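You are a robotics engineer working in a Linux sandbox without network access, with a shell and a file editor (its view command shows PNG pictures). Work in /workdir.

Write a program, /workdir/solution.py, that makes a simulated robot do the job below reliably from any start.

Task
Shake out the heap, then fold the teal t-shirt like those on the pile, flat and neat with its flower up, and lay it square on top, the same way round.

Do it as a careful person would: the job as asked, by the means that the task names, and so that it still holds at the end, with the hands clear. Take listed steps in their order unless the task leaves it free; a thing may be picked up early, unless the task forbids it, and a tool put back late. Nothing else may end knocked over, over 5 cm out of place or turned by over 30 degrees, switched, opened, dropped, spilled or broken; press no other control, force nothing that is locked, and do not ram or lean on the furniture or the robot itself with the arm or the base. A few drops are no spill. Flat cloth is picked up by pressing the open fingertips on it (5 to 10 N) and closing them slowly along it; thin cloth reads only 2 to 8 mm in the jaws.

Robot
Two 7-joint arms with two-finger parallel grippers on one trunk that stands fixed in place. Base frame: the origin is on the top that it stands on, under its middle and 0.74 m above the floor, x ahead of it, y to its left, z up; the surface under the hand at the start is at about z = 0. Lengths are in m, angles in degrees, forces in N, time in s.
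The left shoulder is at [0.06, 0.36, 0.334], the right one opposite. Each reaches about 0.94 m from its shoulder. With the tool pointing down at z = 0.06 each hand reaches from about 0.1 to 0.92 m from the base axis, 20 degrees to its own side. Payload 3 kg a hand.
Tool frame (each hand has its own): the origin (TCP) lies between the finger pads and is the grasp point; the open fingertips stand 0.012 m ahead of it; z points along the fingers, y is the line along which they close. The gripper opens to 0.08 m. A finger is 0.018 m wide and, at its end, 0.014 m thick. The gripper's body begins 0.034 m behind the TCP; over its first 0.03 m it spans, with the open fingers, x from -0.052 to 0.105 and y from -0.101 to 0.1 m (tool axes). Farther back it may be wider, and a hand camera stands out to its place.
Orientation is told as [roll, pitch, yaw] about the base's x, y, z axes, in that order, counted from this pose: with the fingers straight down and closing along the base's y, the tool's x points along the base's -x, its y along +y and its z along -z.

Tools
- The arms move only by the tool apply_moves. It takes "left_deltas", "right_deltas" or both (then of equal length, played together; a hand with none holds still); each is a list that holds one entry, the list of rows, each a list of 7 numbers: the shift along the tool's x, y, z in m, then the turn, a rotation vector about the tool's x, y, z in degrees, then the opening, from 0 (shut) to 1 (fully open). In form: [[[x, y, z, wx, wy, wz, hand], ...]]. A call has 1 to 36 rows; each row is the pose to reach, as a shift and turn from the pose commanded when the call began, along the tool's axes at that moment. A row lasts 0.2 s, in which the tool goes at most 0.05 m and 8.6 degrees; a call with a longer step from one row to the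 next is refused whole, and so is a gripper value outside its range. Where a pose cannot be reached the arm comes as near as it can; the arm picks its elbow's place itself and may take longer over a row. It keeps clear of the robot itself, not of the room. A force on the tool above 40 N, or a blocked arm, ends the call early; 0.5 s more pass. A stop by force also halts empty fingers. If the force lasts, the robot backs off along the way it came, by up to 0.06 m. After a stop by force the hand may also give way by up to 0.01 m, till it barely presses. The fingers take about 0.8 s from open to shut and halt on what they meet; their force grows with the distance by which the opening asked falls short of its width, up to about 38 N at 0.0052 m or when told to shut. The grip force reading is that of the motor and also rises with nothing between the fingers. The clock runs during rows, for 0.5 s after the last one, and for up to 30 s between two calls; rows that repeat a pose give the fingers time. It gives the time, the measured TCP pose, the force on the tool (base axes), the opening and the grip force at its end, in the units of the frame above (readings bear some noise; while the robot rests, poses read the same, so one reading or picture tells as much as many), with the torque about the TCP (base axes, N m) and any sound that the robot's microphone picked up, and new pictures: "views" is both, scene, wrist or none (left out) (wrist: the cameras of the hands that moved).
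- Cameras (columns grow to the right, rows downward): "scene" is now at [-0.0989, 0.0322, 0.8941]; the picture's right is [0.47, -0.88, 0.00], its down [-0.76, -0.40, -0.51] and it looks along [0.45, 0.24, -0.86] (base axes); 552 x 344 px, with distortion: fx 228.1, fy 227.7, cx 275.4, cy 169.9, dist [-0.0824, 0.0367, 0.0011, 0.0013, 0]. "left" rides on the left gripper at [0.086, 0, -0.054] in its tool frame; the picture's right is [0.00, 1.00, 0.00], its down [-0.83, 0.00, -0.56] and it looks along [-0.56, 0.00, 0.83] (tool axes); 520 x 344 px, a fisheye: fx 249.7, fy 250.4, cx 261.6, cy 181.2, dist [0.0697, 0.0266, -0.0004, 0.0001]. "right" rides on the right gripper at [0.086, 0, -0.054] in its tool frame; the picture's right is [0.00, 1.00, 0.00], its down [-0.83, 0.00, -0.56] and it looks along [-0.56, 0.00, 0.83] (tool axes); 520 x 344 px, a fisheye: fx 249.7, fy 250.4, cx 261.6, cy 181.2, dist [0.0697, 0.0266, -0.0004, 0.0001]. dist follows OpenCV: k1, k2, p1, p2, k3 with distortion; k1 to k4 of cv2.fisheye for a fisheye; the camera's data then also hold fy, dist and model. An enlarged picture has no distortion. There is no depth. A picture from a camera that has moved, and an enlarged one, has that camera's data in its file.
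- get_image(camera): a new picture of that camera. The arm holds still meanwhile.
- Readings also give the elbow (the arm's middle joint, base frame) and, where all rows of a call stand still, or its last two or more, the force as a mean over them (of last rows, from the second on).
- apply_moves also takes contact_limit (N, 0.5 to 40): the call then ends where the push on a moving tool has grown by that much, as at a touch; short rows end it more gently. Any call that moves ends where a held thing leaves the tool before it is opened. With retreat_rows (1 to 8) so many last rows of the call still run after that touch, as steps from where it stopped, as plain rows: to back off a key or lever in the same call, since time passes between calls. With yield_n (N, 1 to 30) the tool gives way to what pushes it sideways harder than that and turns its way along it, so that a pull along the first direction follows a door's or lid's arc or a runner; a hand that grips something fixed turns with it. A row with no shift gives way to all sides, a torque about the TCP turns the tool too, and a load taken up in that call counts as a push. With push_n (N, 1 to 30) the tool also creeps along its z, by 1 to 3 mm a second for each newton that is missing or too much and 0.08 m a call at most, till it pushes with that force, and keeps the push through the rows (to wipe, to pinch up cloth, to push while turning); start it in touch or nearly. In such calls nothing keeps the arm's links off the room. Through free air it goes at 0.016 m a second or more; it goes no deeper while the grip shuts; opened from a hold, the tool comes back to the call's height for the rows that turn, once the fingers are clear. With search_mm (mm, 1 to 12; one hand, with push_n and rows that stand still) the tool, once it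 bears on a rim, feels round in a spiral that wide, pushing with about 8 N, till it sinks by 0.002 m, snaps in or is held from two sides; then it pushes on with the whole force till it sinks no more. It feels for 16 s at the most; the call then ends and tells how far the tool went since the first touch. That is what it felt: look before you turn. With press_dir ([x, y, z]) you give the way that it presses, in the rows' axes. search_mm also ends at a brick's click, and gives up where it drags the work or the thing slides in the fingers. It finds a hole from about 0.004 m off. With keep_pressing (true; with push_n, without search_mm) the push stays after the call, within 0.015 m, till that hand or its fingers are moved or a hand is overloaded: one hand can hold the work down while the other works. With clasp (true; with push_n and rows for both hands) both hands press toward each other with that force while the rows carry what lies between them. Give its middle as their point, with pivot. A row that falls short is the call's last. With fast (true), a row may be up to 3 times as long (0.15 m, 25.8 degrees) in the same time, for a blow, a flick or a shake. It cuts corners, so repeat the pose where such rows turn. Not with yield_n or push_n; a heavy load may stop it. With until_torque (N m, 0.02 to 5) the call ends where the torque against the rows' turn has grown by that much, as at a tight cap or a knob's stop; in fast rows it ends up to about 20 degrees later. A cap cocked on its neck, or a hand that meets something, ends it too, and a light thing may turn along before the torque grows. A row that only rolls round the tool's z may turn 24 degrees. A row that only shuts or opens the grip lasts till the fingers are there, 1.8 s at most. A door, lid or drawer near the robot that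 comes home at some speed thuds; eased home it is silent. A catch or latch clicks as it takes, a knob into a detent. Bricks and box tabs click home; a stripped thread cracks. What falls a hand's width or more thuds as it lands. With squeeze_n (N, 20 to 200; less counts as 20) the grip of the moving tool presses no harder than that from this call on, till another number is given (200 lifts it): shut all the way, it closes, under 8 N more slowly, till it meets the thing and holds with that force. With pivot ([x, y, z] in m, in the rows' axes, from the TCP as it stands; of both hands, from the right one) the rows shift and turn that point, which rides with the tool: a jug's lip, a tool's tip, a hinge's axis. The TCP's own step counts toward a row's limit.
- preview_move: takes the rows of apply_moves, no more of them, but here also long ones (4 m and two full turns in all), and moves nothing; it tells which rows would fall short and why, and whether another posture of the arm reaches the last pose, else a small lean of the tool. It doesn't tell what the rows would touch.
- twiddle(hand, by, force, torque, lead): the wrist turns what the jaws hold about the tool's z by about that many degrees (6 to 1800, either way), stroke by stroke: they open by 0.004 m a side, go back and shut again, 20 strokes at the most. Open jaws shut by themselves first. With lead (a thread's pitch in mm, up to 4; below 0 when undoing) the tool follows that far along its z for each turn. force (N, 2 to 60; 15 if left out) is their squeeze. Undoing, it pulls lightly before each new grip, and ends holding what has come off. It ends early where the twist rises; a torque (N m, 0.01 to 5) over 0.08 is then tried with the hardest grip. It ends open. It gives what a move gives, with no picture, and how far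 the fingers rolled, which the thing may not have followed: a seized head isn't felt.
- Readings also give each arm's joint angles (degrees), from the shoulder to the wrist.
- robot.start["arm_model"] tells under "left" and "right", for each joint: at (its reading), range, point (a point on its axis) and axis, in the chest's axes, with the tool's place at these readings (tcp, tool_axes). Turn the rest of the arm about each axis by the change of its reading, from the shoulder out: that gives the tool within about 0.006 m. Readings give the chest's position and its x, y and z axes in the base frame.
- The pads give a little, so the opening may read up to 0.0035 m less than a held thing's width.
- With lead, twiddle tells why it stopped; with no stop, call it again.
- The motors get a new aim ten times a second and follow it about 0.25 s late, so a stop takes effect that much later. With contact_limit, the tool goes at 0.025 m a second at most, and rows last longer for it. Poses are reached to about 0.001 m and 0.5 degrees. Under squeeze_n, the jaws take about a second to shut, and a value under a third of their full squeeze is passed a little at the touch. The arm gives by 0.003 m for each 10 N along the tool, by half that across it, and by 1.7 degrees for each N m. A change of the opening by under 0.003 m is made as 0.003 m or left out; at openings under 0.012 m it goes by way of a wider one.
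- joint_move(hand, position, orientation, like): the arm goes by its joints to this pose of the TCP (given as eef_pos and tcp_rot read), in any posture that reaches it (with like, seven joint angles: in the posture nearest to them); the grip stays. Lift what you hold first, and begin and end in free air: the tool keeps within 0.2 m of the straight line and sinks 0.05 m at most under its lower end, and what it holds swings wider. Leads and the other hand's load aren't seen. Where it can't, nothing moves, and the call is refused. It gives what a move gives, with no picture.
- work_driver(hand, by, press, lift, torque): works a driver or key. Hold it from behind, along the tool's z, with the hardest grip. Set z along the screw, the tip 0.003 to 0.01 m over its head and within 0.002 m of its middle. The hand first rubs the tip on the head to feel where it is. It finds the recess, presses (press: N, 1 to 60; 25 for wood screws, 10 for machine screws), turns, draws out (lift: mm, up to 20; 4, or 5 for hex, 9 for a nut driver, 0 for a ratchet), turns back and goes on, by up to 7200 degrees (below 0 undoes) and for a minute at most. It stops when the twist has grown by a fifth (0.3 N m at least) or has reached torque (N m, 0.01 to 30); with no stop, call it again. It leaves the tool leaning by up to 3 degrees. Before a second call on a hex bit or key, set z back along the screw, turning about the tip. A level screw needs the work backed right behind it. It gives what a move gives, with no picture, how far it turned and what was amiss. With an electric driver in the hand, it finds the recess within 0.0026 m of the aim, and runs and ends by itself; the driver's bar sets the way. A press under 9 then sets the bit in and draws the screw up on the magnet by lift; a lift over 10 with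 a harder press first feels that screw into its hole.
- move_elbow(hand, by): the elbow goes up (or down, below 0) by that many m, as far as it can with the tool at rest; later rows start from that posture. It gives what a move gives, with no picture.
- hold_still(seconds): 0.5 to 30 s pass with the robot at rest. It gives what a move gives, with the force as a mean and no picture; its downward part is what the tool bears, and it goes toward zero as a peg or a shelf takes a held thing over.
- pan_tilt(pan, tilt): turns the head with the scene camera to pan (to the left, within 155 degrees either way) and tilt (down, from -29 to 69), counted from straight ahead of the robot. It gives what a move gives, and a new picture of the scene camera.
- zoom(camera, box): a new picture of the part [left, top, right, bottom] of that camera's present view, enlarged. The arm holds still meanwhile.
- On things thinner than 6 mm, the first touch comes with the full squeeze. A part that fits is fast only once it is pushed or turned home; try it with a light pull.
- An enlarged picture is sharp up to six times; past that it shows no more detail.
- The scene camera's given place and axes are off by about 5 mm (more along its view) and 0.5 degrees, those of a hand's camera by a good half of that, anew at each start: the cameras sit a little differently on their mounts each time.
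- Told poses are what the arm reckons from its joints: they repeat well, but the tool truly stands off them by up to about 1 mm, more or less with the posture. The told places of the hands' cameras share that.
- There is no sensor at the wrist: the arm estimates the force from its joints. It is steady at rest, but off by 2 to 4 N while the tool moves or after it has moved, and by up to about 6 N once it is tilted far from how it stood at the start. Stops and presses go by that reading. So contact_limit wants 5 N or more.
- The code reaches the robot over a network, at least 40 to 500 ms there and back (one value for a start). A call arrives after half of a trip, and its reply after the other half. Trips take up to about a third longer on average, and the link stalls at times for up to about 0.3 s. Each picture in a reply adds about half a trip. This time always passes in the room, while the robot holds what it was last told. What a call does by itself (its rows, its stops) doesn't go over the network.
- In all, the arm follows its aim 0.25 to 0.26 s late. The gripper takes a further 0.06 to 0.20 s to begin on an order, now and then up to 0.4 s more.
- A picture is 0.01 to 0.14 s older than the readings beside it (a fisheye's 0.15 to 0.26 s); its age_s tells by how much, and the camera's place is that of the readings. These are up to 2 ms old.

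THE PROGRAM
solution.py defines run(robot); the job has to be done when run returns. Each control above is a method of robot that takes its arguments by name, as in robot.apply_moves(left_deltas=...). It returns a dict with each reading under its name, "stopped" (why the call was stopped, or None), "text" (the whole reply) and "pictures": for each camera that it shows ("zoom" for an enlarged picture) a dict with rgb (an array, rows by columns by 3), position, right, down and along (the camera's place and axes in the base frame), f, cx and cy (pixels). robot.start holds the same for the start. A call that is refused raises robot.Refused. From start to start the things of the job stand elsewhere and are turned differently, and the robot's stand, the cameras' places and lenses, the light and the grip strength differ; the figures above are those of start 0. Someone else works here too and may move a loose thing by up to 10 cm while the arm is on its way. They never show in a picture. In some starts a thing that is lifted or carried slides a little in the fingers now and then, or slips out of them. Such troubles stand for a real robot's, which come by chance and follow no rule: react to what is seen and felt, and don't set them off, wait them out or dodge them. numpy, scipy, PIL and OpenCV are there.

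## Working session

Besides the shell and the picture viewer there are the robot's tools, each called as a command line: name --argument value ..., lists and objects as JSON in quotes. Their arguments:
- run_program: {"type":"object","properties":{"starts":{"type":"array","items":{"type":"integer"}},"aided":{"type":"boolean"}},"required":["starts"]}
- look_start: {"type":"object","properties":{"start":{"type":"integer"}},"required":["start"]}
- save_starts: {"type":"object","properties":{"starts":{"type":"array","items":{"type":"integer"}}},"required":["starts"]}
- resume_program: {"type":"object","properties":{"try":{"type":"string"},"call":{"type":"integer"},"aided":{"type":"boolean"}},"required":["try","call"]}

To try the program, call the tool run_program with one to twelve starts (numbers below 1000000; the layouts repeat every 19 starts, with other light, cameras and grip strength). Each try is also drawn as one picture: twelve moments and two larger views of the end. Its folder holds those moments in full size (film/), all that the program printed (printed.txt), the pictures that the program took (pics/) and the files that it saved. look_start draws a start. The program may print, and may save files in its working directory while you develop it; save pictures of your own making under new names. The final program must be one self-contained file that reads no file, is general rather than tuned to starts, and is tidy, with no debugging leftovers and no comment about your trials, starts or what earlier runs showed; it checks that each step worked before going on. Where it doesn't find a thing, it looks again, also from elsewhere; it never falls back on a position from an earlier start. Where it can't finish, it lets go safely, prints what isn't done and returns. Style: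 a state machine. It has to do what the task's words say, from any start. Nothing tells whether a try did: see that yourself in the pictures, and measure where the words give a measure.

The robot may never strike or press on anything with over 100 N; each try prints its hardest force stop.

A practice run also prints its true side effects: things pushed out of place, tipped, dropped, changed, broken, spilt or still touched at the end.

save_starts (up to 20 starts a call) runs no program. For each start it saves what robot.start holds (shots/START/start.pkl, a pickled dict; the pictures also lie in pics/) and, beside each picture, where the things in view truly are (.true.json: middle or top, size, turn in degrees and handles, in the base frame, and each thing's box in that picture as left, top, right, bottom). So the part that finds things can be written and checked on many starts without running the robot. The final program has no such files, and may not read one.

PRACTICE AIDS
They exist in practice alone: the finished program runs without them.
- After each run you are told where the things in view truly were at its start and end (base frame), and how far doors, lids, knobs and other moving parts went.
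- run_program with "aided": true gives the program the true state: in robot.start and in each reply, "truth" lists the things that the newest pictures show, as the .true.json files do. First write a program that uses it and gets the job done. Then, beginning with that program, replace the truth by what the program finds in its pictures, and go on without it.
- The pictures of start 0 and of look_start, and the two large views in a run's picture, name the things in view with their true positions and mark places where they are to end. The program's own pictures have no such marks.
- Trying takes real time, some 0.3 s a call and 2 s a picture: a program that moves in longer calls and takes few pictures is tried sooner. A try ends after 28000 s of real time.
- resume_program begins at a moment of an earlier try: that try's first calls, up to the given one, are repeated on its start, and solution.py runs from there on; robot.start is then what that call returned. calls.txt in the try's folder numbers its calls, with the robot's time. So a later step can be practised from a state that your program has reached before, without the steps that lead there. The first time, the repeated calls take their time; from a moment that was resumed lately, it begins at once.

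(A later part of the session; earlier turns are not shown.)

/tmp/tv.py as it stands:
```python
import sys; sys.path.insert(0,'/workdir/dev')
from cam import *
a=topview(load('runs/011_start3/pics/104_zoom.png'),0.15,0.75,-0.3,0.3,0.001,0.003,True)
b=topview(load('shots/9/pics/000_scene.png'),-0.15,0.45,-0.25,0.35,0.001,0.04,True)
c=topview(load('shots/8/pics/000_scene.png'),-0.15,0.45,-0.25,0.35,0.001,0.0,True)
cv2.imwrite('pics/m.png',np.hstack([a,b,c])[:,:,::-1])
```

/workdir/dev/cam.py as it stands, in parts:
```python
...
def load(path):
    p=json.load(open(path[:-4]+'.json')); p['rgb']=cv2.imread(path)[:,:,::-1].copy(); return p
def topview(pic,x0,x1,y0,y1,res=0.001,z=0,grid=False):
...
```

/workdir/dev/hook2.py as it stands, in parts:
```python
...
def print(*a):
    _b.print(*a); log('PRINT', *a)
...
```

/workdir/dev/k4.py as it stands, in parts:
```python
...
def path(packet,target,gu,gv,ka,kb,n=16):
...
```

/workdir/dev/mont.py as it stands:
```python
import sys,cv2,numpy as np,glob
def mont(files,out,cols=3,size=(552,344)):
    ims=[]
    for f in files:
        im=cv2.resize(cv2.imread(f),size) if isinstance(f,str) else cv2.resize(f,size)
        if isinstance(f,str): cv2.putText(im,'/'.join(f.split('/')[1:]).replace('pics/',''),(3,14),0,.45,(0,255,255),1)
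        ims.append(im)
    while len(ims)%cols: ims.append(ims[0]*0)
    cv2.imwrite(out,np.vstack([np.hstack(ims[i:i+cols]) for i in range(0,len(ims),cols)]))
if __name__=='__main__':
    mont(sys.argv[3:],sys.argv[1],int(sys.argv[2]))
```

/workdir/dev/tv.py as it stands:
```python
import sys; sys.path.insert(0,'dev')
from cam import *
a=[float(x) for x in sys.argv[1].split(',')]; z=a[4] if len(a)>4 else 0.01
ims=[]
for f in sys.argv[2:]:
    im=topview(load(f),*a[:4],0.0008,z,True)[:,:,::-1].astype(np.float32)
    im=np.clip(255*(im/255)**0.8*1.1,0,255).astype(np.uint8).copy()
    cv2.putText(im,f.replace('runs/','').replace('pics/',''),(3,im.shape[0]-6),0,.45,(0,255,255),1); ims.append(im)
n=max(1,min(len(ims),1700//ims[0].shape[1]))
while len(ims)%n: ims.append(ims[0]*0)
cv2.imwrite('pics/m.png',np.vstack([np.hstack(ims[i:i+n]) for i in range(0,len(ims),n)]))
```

```bash
cd /workdir && python3 dev/tv.py 0.15,0.78,-0.32,0.32 runs/028_start0/pics/{107,149,168}_right.png && cp pics/m.png pics/m1.png; ls runs/028_start7/pics runs/028_start2/pics runs/028_start15/pics| grep png | tr '\n' ' '; grep -E "^#(9[3-9]|10[0-9]|11[0-9]) " runs/028_start0/log.txt | cut -c1-330
```

```text
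000_left.png 000_right.png 000_scene.png 004_scene.png 005_scene.png 007_left.png 011_left.png 015_left.png 019_left.png 022_left.png 026_left.png 030_left.png 034_left.png 036_scene.png 038_right.png 042_right.png 049_scene.png 050_zoom.png 051_left.png 052_left.png 054_zoom.png 061_zoom.png 062_right.png 064_right.png 065_zoom.png 079_left.png 096_left.png 105_scene.png 106_zoom.png 112_scene.png 113_zoom.png 114_right.png 115_right.png 116_zoom.png 123_zoom.png 124_left.png 125_left.png 126_zoom.png 138_left.png 152_left.png 160_scene.png 161_zoom.png 169_left.png 180_right.png 191_right.png 197_left.png 197_right.png 204_right.png 207_left.png 213_scene.png 000_left.png 000_right.png 000_scene.png 002_scene.png 003_scene.png 005_left.png 009_left.png 012_left.png 015_scene.png 017_right.png 021_right.png 028_scene.png 029_zoom.png 030_left.png 031_left.png 032_zoom.png 040_zoom.png 041_right.png 043_right.png 044_zoom.png 057_left.png 072_left.png 081_scene.png 082_zoom.png 091_left.png 106_left.png 118_left.png 124_left.png 124_right.png 131_right.png 134_left.png 146_left.png 148_scene.png 000_left.png 000_right.png 000_scene.png 005_scene.png 006_scene.png 008_right.png 012_left.png 016_right.png 021_scene.png 023_left.png 027_left.png 034_scene.png 035_zoom.png 036_right.png 037_right.png 038_zoom.png 046_zoom.png 047_left.png 049_left.png 050_zoom.png 066_right.png 070_right.png 085_right.png 093_scene.png 094_zoom.png 108_right.png 117_scene.png 118_zoom.png 128_right.png 133_right.png 135_scene.png 137_right.png 140_right.png 147_scene.png 148_zoom.png 149_left.png 150_left.png 151_zoom.png 158_zoom.png 159_right.png 160_right.png 161_zoom.png 173_right.png 176_right.png 188_right.png 197_scene.png 198_zoom.png 205_right.png 217_right.png 231_right.png 236_left.png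 236_right.png 243_right.png 246_right.png 257_right.png 259_scene.png #93 TRUE {"corners":[[0.406,0.203,0.254],[0.41,-0.169,0.201],[0.431,-0.177,0.208],[0.425,0.195,0.246]],"top_z":0.54,"own_corners":[[0.464,-0.128,0.521],[0.467,0.129,0.525],[0.4,0.195,0.253],[0.445,-0.135,0.2]],"lies_open":0.16,"neck":[0.432,-0.001,0.136]}
#94 apply n=16 t=207.2 w=1865 | l 0.299 -0.120 0.353 F 2.9 2.4 -1.1 w 0.0040 q 26 -14 34 134 31 40 106 | r 0.553 -0.120 0.349 F -4.0 -1.6 0.2 w 0.0034 q 15 3 4 113 21 72 -28
#95 apply n=13 t=210.4 w=1946 | l 0.296 0.151 0.025 F 3.9 1.1 0.5 w 0.0040 q 28 16 16 157 102 14 8 | r 0.553 0.149 0.024 F -4.4 -2.8 0.6 w 0.0034 q 35 53 9 86 21 41 -15
#96 apply n=1 t=211.6 w=1966 | l 0.295 0.151 0.024 F -0.8 0.5 0.8 w 0.0400 q 28 16 16 157 102 14 7 | r 0.553 0.148 0.025 F -0.3 -1.9 -1.6 w 0.0403 q 35 53 9 87 21 41 -15
#97 apply n=3 t=212.8 w=1978 | l 0.301 0.175 0.089 F 0.9 0.5 -1.0 w 0.0400 q 25 -4 16 168 74 20 34 | r 0.567 0.128 0.089 F 0.6 -0.7 -2.3 w 0.0403 q 33 45 9 90 20 46 -15
#98 apply n=2 t=214.2 w=1980 | l 0.301 0.174 0.140 F 0.1 1.0 -0.3 w 0.0400 q 24 -19 14 173 56 28 52
#99 apply n=3 t=215.6 w=1983 | l 0.331 0.215 0.194 F -0.1 1.4 -0.9 w 0.0400 q 13 -29 11 170 32 44 48
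#100 joint n=0 t=217.4 w=1985 | l 0.420 0.341 0.360 F 0.8 -0.1 0.7 w 0.0400 q 4 -35 -0 148 -0 67 3
#101 apply n=3 t=218.7 w=1987 | r 0.568 0.128 0.139 F -1.3 -1.9 -3.2 w 0.0403 q 42 40 0 90 8 51 -2
#102 joint n=0 t=221.6 w=1990 | r 0.420 -0.360 0.360 F -1.0 0.7 -0.1 w 0.0403 q 0 -35 -0 148 -0 67 0
#103 apply n=1 t=222.7 w=1991 | l 0.420 0.340 0.359 F 0.7 -0.2 0.7 w 0.0799 q 4 -35 -0 148 -0 67 3 | r 0.420 -0.360 0.360 F -1.1 0.7 -0.2 w 0.0799 q 0 -35 -0 148 -0 67 0
#104 apply n=8 t=225.2 w=1994 | r 0.476 0.030 0.437 F -2.4 -0.2 -2.4 w 0.0799 q 22 19 24 77 -2 107 17
#105 TRUE {"corners":[[0.292,0.159,0.005],[0.215,-0.163,0.009],[0.574,-0.174,0.019],[0.563,0.164,0.011]],"top_z":0.041,"own_corners":[[0.559,0.164,0.011],[0.304,0.169,0.009],[0.225,-0.168,0.011],[0.558,-0.136,0.001]],"lies_open":0.67,"neck":[0.42,-0.063,0.002]}
#106 apply n=7 t=227.6 w=1999 | r 0.419 -0.360 0.360 F -1.6 2.1 -2.6 w 0.0799 q -0 -35 0 148 0 67 -0
#107 apply n=11 t=230.9 w=2004 | l 0.548 0.169 0.080 F -1.6 -0.1 0.0 w 0.0400 q 23 24 -5 126 34 41 -135 | r 0.314 0.107 0.067 F -1.0 -3.7 1.7 w 0.0400 q 36 28 26 128 129 12 19
#108 apply n=3 t=232.1 w=2012 | l 0.536 0.152 0.023 F -0.2 1.0 1.2 w 0.0400 q 22 32 -1 125 38 34 -138 | r 0.314 0.145 0.021 F -2.4 -0.8 0.0 w 0.0400 q 43 38 21 118 134 12 14
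#109 apply n=12 t=241.2 w=2198 | l 0.535 0.150 0.017 F -2.6 0.8 7.1 w 0.0049 q 22 32 -1 125 38 34 -138 | r 0.316 0.152 0.017 F -2.0 -2.2 9.8 w 0.0031 q 44 39 20 116 134 11 14
#110 apply n=18 t=245.4 w=2327 | l 0.449 0.108 0.536 F 0.6 -1.6 0.5 w 0.0047 q 31 -16 2 106 0 90 -3 | r 0.450 -0.107 0.537 F -2.4 2.3 -3.1 w 0.0029 q 12 -17 18 105 5 91 28
#111 apply n=8 t=247.6 w=2356 | l 0.449 0.109 0.536 F -0.7 -0.6 -0.9 w 0.0047 q 29 -16 3 106 1 90 -3 | r 0.450 -0.107 0.537 F -3.1 0.1 -1.5 w 0.0029 q 12 -17 18 105 5 91 28
#112 TRUE {"corners":[[0.434,0.141,0.225],[0.504,-0.178,0.248],[0.511,-0.18,0.236],[0.472,0.157,0.206]],"top_z":0.554,"own_corners":[[0.434,0.121,0.542],[0.434,-0.113,0.517],[0.514,-0.17,0.232],[0.435,0.127,0.202]],"lies_open":0.14,"neck":[0.45,-0.03,0.145]}
#113 TRUE {"corners":[[0.435,0.141,0.225],[0.501,-0.176,0.247],[0.508,-0.178,0.235],[0.473,0.157,0.206]],"top_z":0.554,"own_corners":[[0.434,0.121,0.542],[0.434,-0.113,0.517],[0.511,-0.168,0.231],[0.436,0.127,0.202]],"lies_open":0.15,"neck":[0.45,-0.029,0.145]}
#114 apply n=10 t=251.8 w=2413 | l 0.234 0.108 0.454 F 1.9 -4.0 1.0 w 0.0047 q 38 -41 18 135 -1 94 15 | r 0.235 -0.108 0.455 F -0.2 4.1 -1.2 w 0.0029 q 16 -46 27 135 16 97 60
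#115 apply n=18 t=256.0 w=2494 | l 0.654 0.108 0.032 F 0.6 -0.8 2.5 w 0.0047 q 40 43 -20 110 -75 9 66 | r 0.654 -0.107 0.026 F -2.8 4.0 -1.9 w 0.0029 q 25 42 -6 112 -55 5 100
#116 apply n=1 t=257.2 w=2510 | l 0.655 0.109 0.032 F 0.8 1.4 1.4 w 0.0396 q 40 43 -20 110 -75 9 66 | r 0.654 -0.108 0.025 F -1.7 0.6 -1.2 w 0.0400 q 25 42 -7 112 -55 5 101
#117 apply n=3 t=258.6 w=2523 | l 0.616 0.100 0.089 F 2.5 0.5 -0.7 w 0.0396 q 42 31 -20 120 -73 13 63 | r 0.625 -0.108 0.087 F -0.5 -1.0 -2.3 w 0.0400 q 24 30 -4 122 -53 8 98
#118 apply n=7 t=261.1 w=2529 | l 0.418 0.340 0.356 F 0.9 -1.0 1.0 w 0.0796 q 26 -38 -20 148 -13 68 15 | r 0.420 -0.359 0.358 F -1.8 1.3 -3.3 w 0.0799 q -3 -35 3 148 2 67 -2
#119 joint n=0 t=262.5 w=2531 | l 0.420 0.340 0.360 F -0.8 0.2 1.5 w 0.0796 q 3 -35 0 148 -0 67 3
```

View /workdir/pics/m1.png

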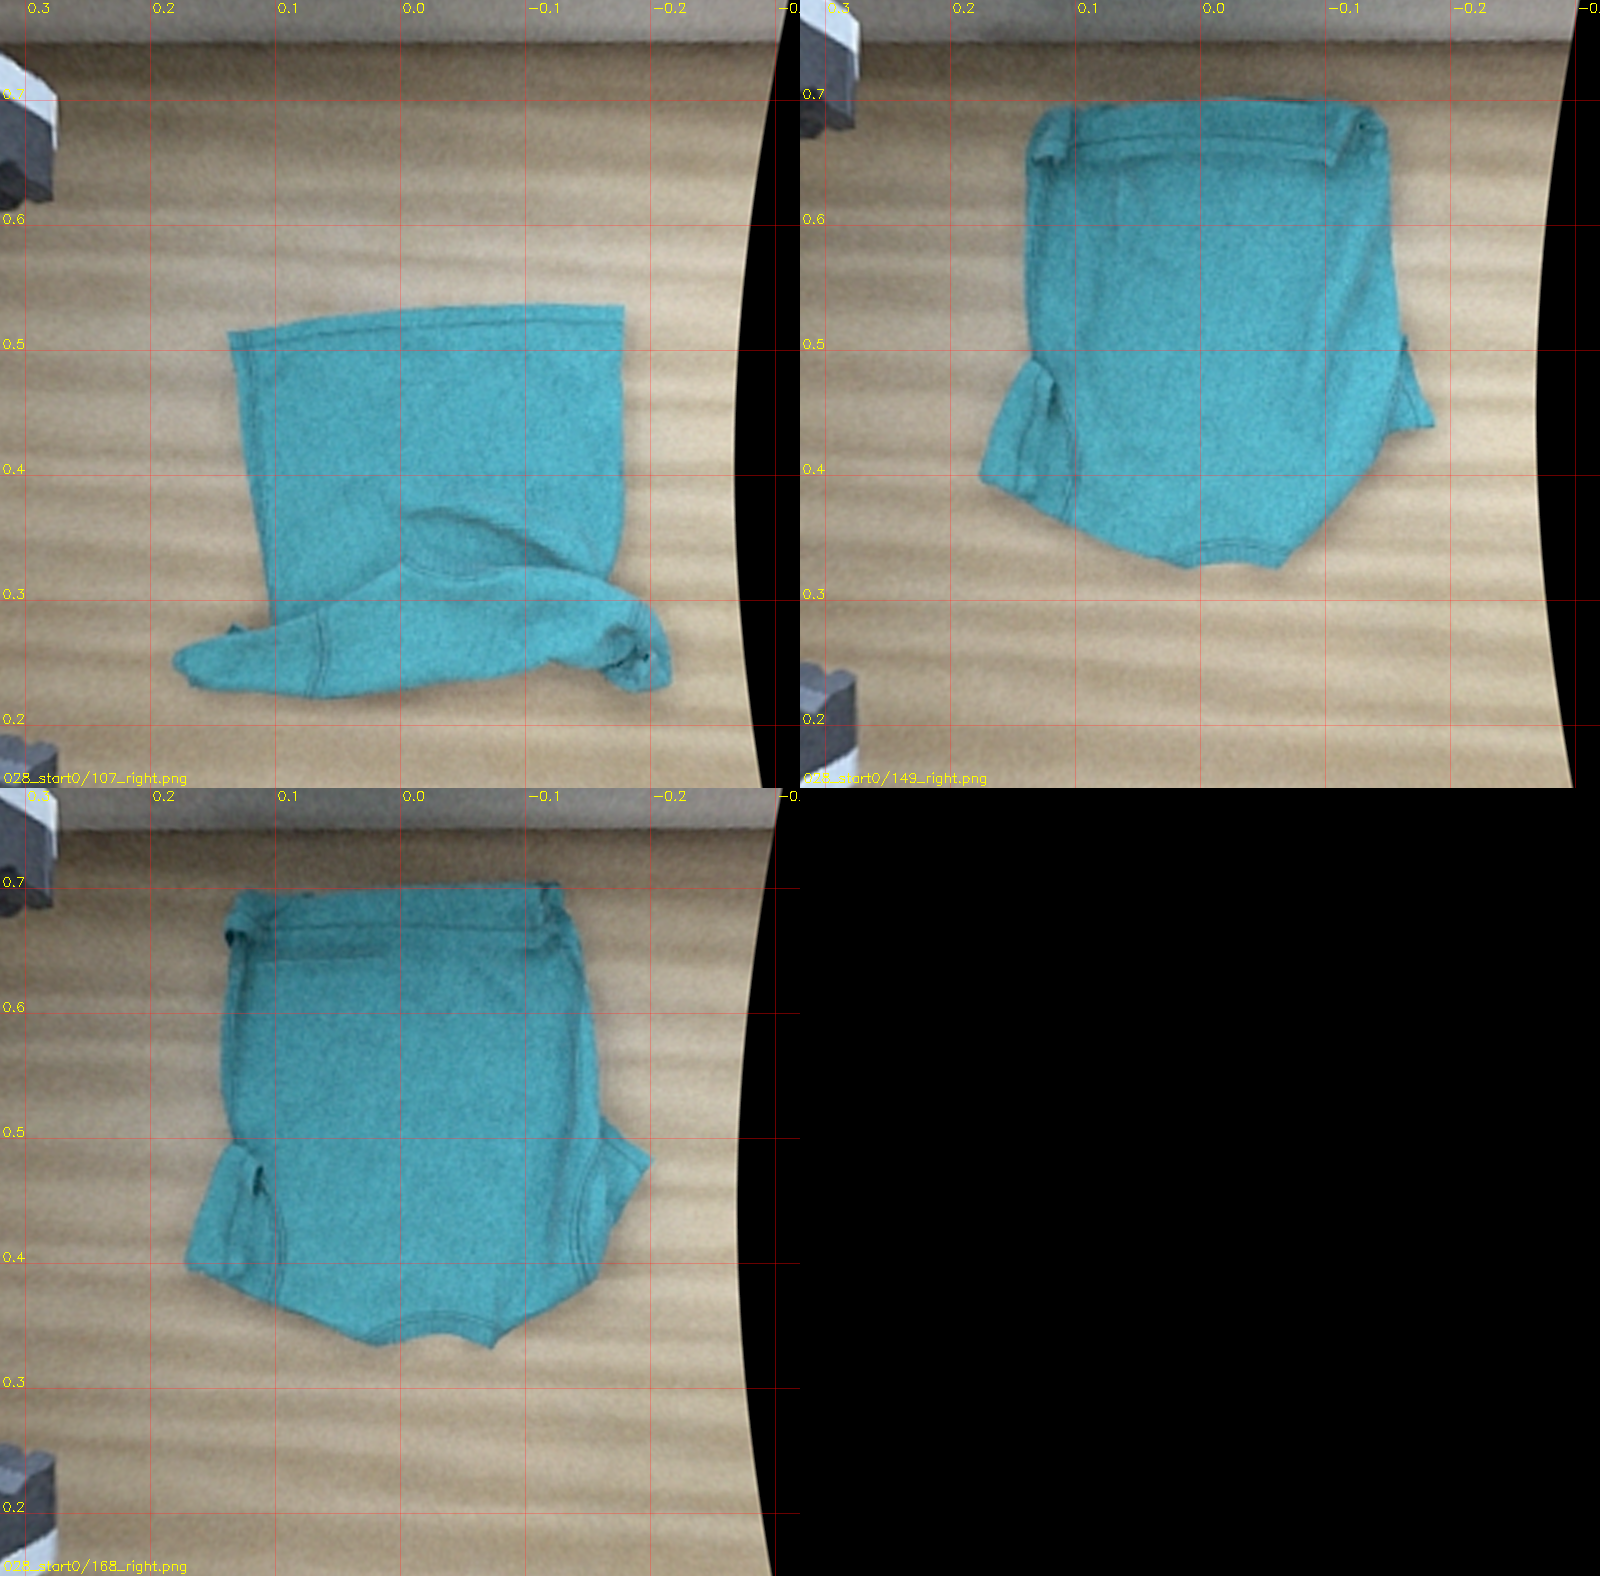

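```bash
cd /workdir && python3 dev/tv.py 0.17,0.62,-0.25,0.25 runs/028_start0/pics/130_right.png && cp pics/m.png pics/m1.png; python3 dev/tv.py 0.17,0.62,-0.43,0.07 runs/028_start10/pics/113_right.png  runs/028_start7/pics/108_right.png && cp pics/m.png pics/m2.png;  python3 dev/tv.py 0.26,0.76,-0.43,0.07 runs/028_start10/pics/132_right.png  runs/028_start7/pics/{128,205}_right.png && cp pics/m.png pics/m3.png; python3 -c "
import cv2,numpy as np
a,b,c=[cv2.imread('pics/m%d.png'%i) for i in (1,2,3)]
print(a.shape,b.shape,c.shape)
top=np.hstack([a,b]); 
c=np.hstack([c[:c.shape[0]//2],c[c.shape[0]//2:,:c.shape[1]//2]])
cv2.imwrite('pics/m.png',cv2.resize(np.vstack([top,c]),None,fx=.9,fy=.9))"
```

```text
(563, 625, 3) (563, 1250, 3) (1250, 1250, 3)
```

View /workdir/pics/m.png

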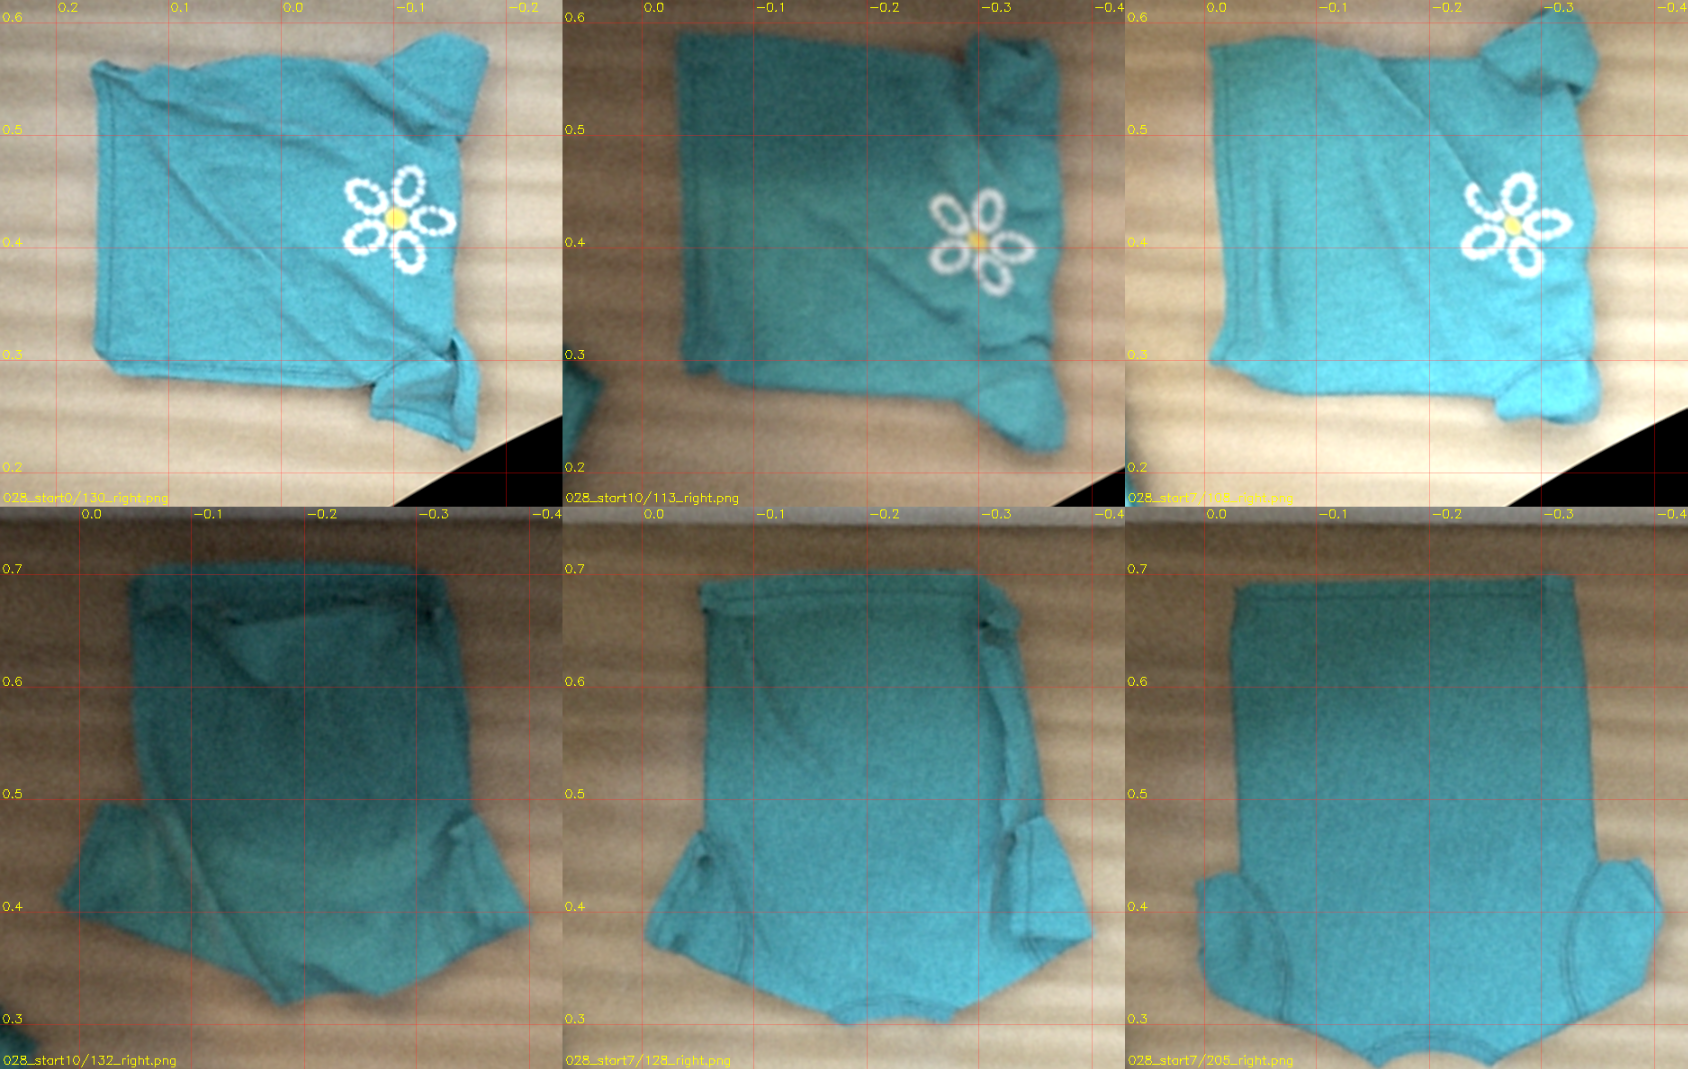

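```bash
cd /workdir && python3 dev/mont.py pics/m1.png 3 runs/028_start2/pics/{131_right,134_left,146_left}.png runs/028_start7/pics/{243_right,246_right,257_right}.png runs/028_start15/pics/{191_right,204_right,207_left}.png; grep -E "^#(18[7-9]|19[0-4]) " runs/028_start7/log.txt | cut -c1-520; grep -E "^#(72) " runs/028_start14/log.txt | cut -c1-620;  grep -E "^#(174|175) " runs/028_start15/log.txt | cut -c1-620; grep TRUE runs/028_start2/log.txt | tail -4; grep TRUE runs/028_start7/log.txt | tail -4; grep TRUE runs/028_start15/log.txt | tail -3
```

```text
#187 apply n=12 t=425.5 w=3534 | l 0.643 -0.041 0.015 F -1.5 -0.2 6.0 w 0.0022 q 36 51 -1 92 -13 30 52 | r 0.342 -0.015 0.016 F 0.1 4.4 7.4 w 0.0026 q 28 27 17 140 -64 18 -57
#188 apply n=11 t=428.3 w=3555 | l 0.653 -0.139 0.022 F -0.6 -1.2 2.0 w 0.0022 q 41 63 0 68 -11 43 55 | r 0.364 -0.219 0.025 F 0.0 0.5 5.4 w 0.0026 q 7 18 6 154 -99 7 -51
#189 apply n=1 t=429.8 w=3567 | l 0.652 -0.139 0.022 F -0.7 -1.3 1.4 w 0.0282 q 41 63 0 68 -11 43 55 | r 0.364 -0.219 0.025 F -0.5 -1.6 2.6 w 0.0276 q 7 18 6 154 -99 7 -51
#190 apply n=4 t=431.3 w=3577 | l 0.642 -0.160 0.091 F 0.6 0.0 1.9 w 0.0282 q 43 56 1 69 -11 49 56 | r 0.354 -0.234 0.092 F 0.8 -0.8 -1.0 w 0.0276 q 6 -2 8 170 -53 6 -96
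#191 joint n=0 t=432.9 w=3580 | l 0.645 -0.121 0.139 F 0.4 -1.7 2.1 w 0.0282 q 40 47 1 78 -11 49 52 !! stopped (left hand): the force on the tool passed its limit at 40 N (the readings are from after the stop); the commanded pose is now the measured one
#192 joint n=0 t=435.4 w=3583 | r 0.420 -0.540 0.360 F 0.1 0.7 -1.1 w 0.0276 q -27 -27 0 141 0 65 -27
#193 apply n=1 t=437.6 w=3585 | l 0.645 -0.121 0.139 F 0.1 -2.5 1.9 w 0.0800 q 40 47 1 78 -11 49 52 | r 0.420 -0.540 0.360 F 0.3 0.7 -1.4 w 0.0800 q -27 -27 0 141 0 66 -27
#194 apply n=9 t=440.1 w=3587 | r 0.475 -0.256 0.438 F -1.7 -0.5 -0.5 w 0.0800 q -28 -29 26 130 35 80 78
#72 apply n=18 t=150.0 w=1039 | l 0.298 -0.212 0.368 F 0.1 -1.4 1.9 w 0.0027 q -31 -50 83 115 56 57 119 | r 0.547 -0.230 0.356 F -6.8 0.1 -1.7 w 0.0038 q 5 -12 7 130 15 56 -84 !! left hand out of reach, approached as far as the arm can: row 15 (row 15: the arm would meet the robot's body; short by 0.013 m and 3.0 degrees)
#174 apply n=6 t=394.5 w=3383 | l 0.420 0.339 0.359 F 0.5 1.1 -2.3 w 0.0800 q -4 -35 7 148 4 67 0
#175 apply n=9 t=397.9 w=3387 | l 0.308 0.009 0.098 F 3.1 1.2 -2.1 w 0.0499 q -41 -48 107 141 48 48 119 !! left hand out of reach, approached as far as the arm can: row 9 (row 9: the arm would meet the robot's body; short by 0.024 m and 5.0 degrees)
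#105 TRUE {"corners":[[0.385,0.095,0.016],[0.392,-0.092,0.014],[0.581,-0.09,0.006],[0.59,0.096,0.005]],"top_z":0.04,"own_corners":[[0.591,0.044,0.017],[0.576,-0.027,0.01],[0.503,-0.075,0.015],[0.456,0.048,0.014]],"lies_open":0.27,"neck":[0.583,0.008,0.009]}
#108 TRUE {"corners":[[0.385,0.095,0.016],[0.392,-0.092,0.014],[0.581,-0.09,0.006],[0.59,0.096,0.005]],"top_z":0.04,"own_corners":[[0.591,0.044,0.017],[0.576,-0.027,0.01],[0.503,-0.075,0.015],[0.456,0.048,0.014]],"lies_open":0.27,"neck":[0.583,0.008,0.009]}
#118 TRUE {"corners":[[0.091,0.605,0.057],[0.129,0.427,0.046],[0.326,0.46,0.053],[0.293,0.641,0.042]],"top_z":0.081,"own_corners":[[0.299,0.592,0.058],[0.305,0.519,0.051],[0.238,0.455,0.056],[0.159,0.571,0.055]],"lies_open":0.28,"neck":[0.285,0.555,0.05]}
#120 TRUE {"corners":[[0.091,0.605,0.057],[0.129,0.427,0.046],[0.326,0.46,0.053],[0.293,0.641,0.042]],"top_z":0.081,"own_corners":[[0.299,0.592,0.058],[0.305,0.519,0.051],[0.238,0.455,0.056],[0.159,0.571,0.055]],"lies_open":0.28,"neck":[0.285,0.555,0.05]}
#206 TRUE {"corners":[[0.381,-0.102,0.012],[0.375,-0.266,0.019],[0.576,-0.266,0.002],[0.587,-0.1,0.013]],"top_z":0.042,"own_corners":[[0.589,-0.152,0.016],[0.562,-0.215,0.019],[0.46,-0.274,0.003],[0.467,-0.186,0.005]],"lies_open":0.25,"neck":[0.569,-0.197,0.013]}
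#209 TRUE {"corners":[[0.381,-0.102,0.012],[0.375,-0.266,0.019],[0.576,-0.266,0.002],[0.587,-0.1,0.013]],"top_z":0.042,"own_corners":[[0.589,-0.152,0.016],[0.562,-0.215,0.019],[0.46,-0.274,0.003],[0.467,-0.186,0.005]],"lies_open":0.25,"neck":[0.569,-0.197,0.013]}
#219 TRUE {"corners":[[0.067,0.216,0.061],[0.159,0.078,0.065],[0.325,0.148,0.05],[0.269,0.283,0.018]],"top_z":0.086,"own_corners":[[0.285,0.261,0.043],[0.291,0.209,0.054],[0.221,0.088,0.044],[0.189,0.177,0.047]],"lies_open":0.25,"neck":[0.262,0.222,0.048]}
#221 TRUE {"corners":[[0.067,0.216,0.061],[0.159,0.078,0.065],[0.325,0.148,0.05],[0.269,0.283,0.018]],"top_z":0.086,"own_corners":[[0.285,0.261,0.043],[0.291,0.209,0.054],[0.221,0.088,0.044],[0.189,0.177,0.047]],"lies_open":0.25,"neck":[0.262,0.222,0.048]}
#170 TRUE {"corners":[[0.289,0.076,0.011],[0.308,-0.106,0.014],[0.494,-0.08,0.01],[0.482,0.088,0.013]],"top_z":0.055,"own_corners":[[0.48,0.034,0.021],[0.488,-0.024,0.013],[0.409,-0.011,0.004],[0.38,0.049,0.008]],"lies_open":0.25,"neck":[0.412,-0.012,0.035]}
#173 TRUE {"corners":[[0.289,0.076,0.011],[0.308,-0.106,0.014],[0.494,-0.08,0.01],[0.482,0.088,0.013]],"top_z":0.055,"own_corners":[[0.48,0.034,0.021],[0.488,-0.024,0.013],[0.409,-0.011,0.004],[0.38,0.049,0.008]],"lies_open":0.25,"neck":[0.412,-0.012,0.035]}
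#179 TRUE {"corners":[[0.289,0.076,0.011],[0.308,-0.106,0.014],[0.494,-0.08,0.01],[0.482,0.088,0.013]],"top_z":0.055,"own_corners":[[0.48,0.034,0.021],[0.488,-0.024,0.013],[0.409,-0.011,0.004],[0.38,0.049,0.008]],"lies_open":0.25,"neck":[0.412,-0.012,0.035]}
```

View /workdir/pics/m1.png

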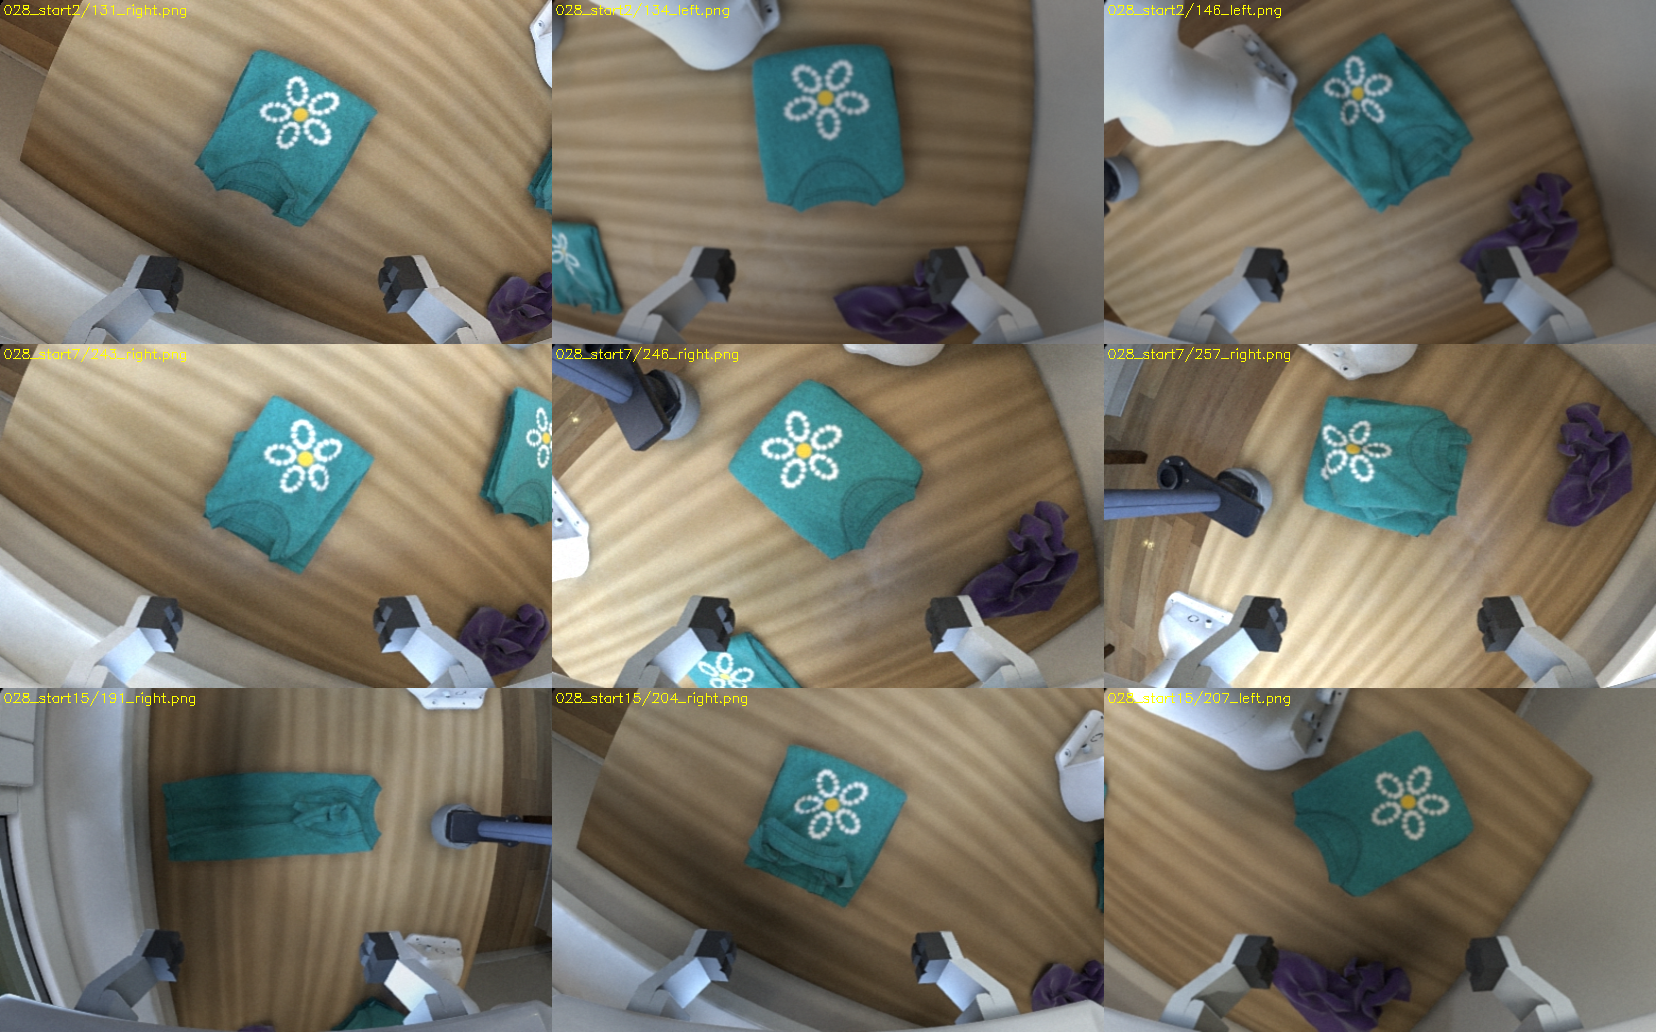

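```bash
cd /workdir && cat dev/cam.py | sed -n 1,60p; cat > dev/tc.py <<'E'
# top views centred on given points: tc.py file:x,y,z ...
import sys; sys.path.insert(0,'dev')
from cam import *
ims=[]
for a in sys.argv[1:]:
    f,c=a.split(':'); c=[float(v) for v in c.split(',')]; x,y,z=c[:3]; r=c[3] if len(c)>3 else 0.165
    im=topview(load(f),x-r,x+r,y-r,y+r,r/275,z,True)[:550,:550,::-1].astype(np.float32)
    im=np.clip(255*(im/np.percentile(im,99))**0.9,0,255).astype(np.uint8).copy(); im=cv2.resize(im,(550,550))
    cv2.putText(im,f.replace('runs/','').replace('pics/',''),(3,im.shape[0]-6),0,.45,(0,255,255),1); ims.append(im)
n=min(3,len(ims))
while len(ims)%n: ims.append(ims[0]*0)
cv2.imwrite('pics/m.png',np.vstack([np.hstack(ims[i:i+n]) for i in range(0,len(ims),n)]))
E
python3 dev/tc.py runs/028_start2/pics/131_right.png:0.49,0,0.02 runs/028_start7/pics/243_right.png:0.48,-0.19,0.02 runs/028_start15/pics/204_right.png:0.39,0,0.02 runs/028_start2/pics/146_left.png:0.21,0.53,0.06 runs/028_start7/pics/257_right.png:0.2,0.17,0.06 runs/028_start2/pics/134_left.png:0.22,0.52,0.04
```

```text
import numpy as np, cv2, json
def project(pic,P):
    P=np.asarray(P,float); d=P-np.asarray(pic['position'])
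    x,y,z=d@np.asarray(pic['right']),d@np.asarray(pic['down']),d@np.asarray(pic['along'])
    k=pic.get('dist'); fx=pic['f']; fy=pic.get('fy',fx)
    if pic.get('model')=='fisheye':
        r=np.hypot(x,y)+1e-12; th=np.arctan2(r,z); t2=th*th
        s=th*(1+t2*(k[0]+t2*(k[1]+t2*(k[2]+t2*k[3]))))/r
        u,v=x*s,y*s
    else:
        z=np.maximum(z,1e-6); u,v=x/z,y/z
        if k is not None:
            r2=np.minimum(u*u+v*v,9); s=1+r2*(k[0]+r2*(k[1]+r2*k[4]))
            u,v=u*s+2*k[2]*u*v+k[3]*(r2+2*u*u),v*s+k[2]*(r2+2*v*v)+2*k[3]*u*v
    return np.stack([fx*u+pic['cx'],fy*v+pic['cy']],-1)
def rays(pic,uv):
    uv=np.asarray(uv,float).reshape(-1,1,2); fx=pic['f']; fy=pic.get('fy',fx)
    K=np.array([[fx,0,pic['cx']],[0,fy,pic['cy']],[0,0,1.]]); k=pic.get('dist')
    if pic.get('model')=='fisheye': n=cv2.fisheye.undistortPoints(uv,K,np.array(k,float))
    else: n=cv2.undistortPoints(uv,K,None if k is None else np.array(k,float))
    n=n.reshape(-1,2)
    d=n[:,:1]*np.asarray(pic['right'])+n[:,1:]*np.asarray(pic['down'])+np.asarray(pic['along'])
    return d/np.linalg.norm(d,axis=1,keepdims=True)
def ground(pic,uv,z=0):
    d=rays(pic,uv); c=np.asarray(pic['position']); return c+d*((z-c[2])/d[:,2:])
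def load(path):
    p=json.load(open(path[:-4]+'.json')); p['rgb']=cv2.imread(path)[:,:,::-1].copy(); return p
def topview(pic,x0,x1,y0,y1,res=0.001,z=0,grid=False):
    xs=np.arange(x1,x0,-res); ys=np.arange(y1,y0,-res)
    X,Y=np.meshgrid(xs,ys,indexing='ij'); uv=project(pic,np.stack([X,Y,X*0+z],-1)).astype(np.float32)
    im=cv2.remap(pic['rgb'],uv[...,0],uv[...,1],cv2.INTER_CUBIC)
    if grid:
        for x in np.arange(np.ceil(x0*10),x1*10)/10:
            r=int(round((x1-x)/res)); o=im.copy(); cv2.line(o,(0,r),(im.shape[1],r),(255,0,0),1); im=cv2.addWeighted(im,.7,o,.3,0); cv2.putText(im,'%.1f'%x,(2,r-2),0,.45,(255,255,0),1)
        for y in np.arange(np.ceil(y0*10),y1*10)/10:
            c=int(round((y1-y)/res)); o=im.copy(); cv2.line(o,(c,0),(c,im.shape[0]),(255,0,0),1); im=cv2.addWeighted(im,.7,o,.3,0); cv2.putText(im,'%.1f'%y,(c+2,12),0,.45,(255,255,0),1)
    return im
```

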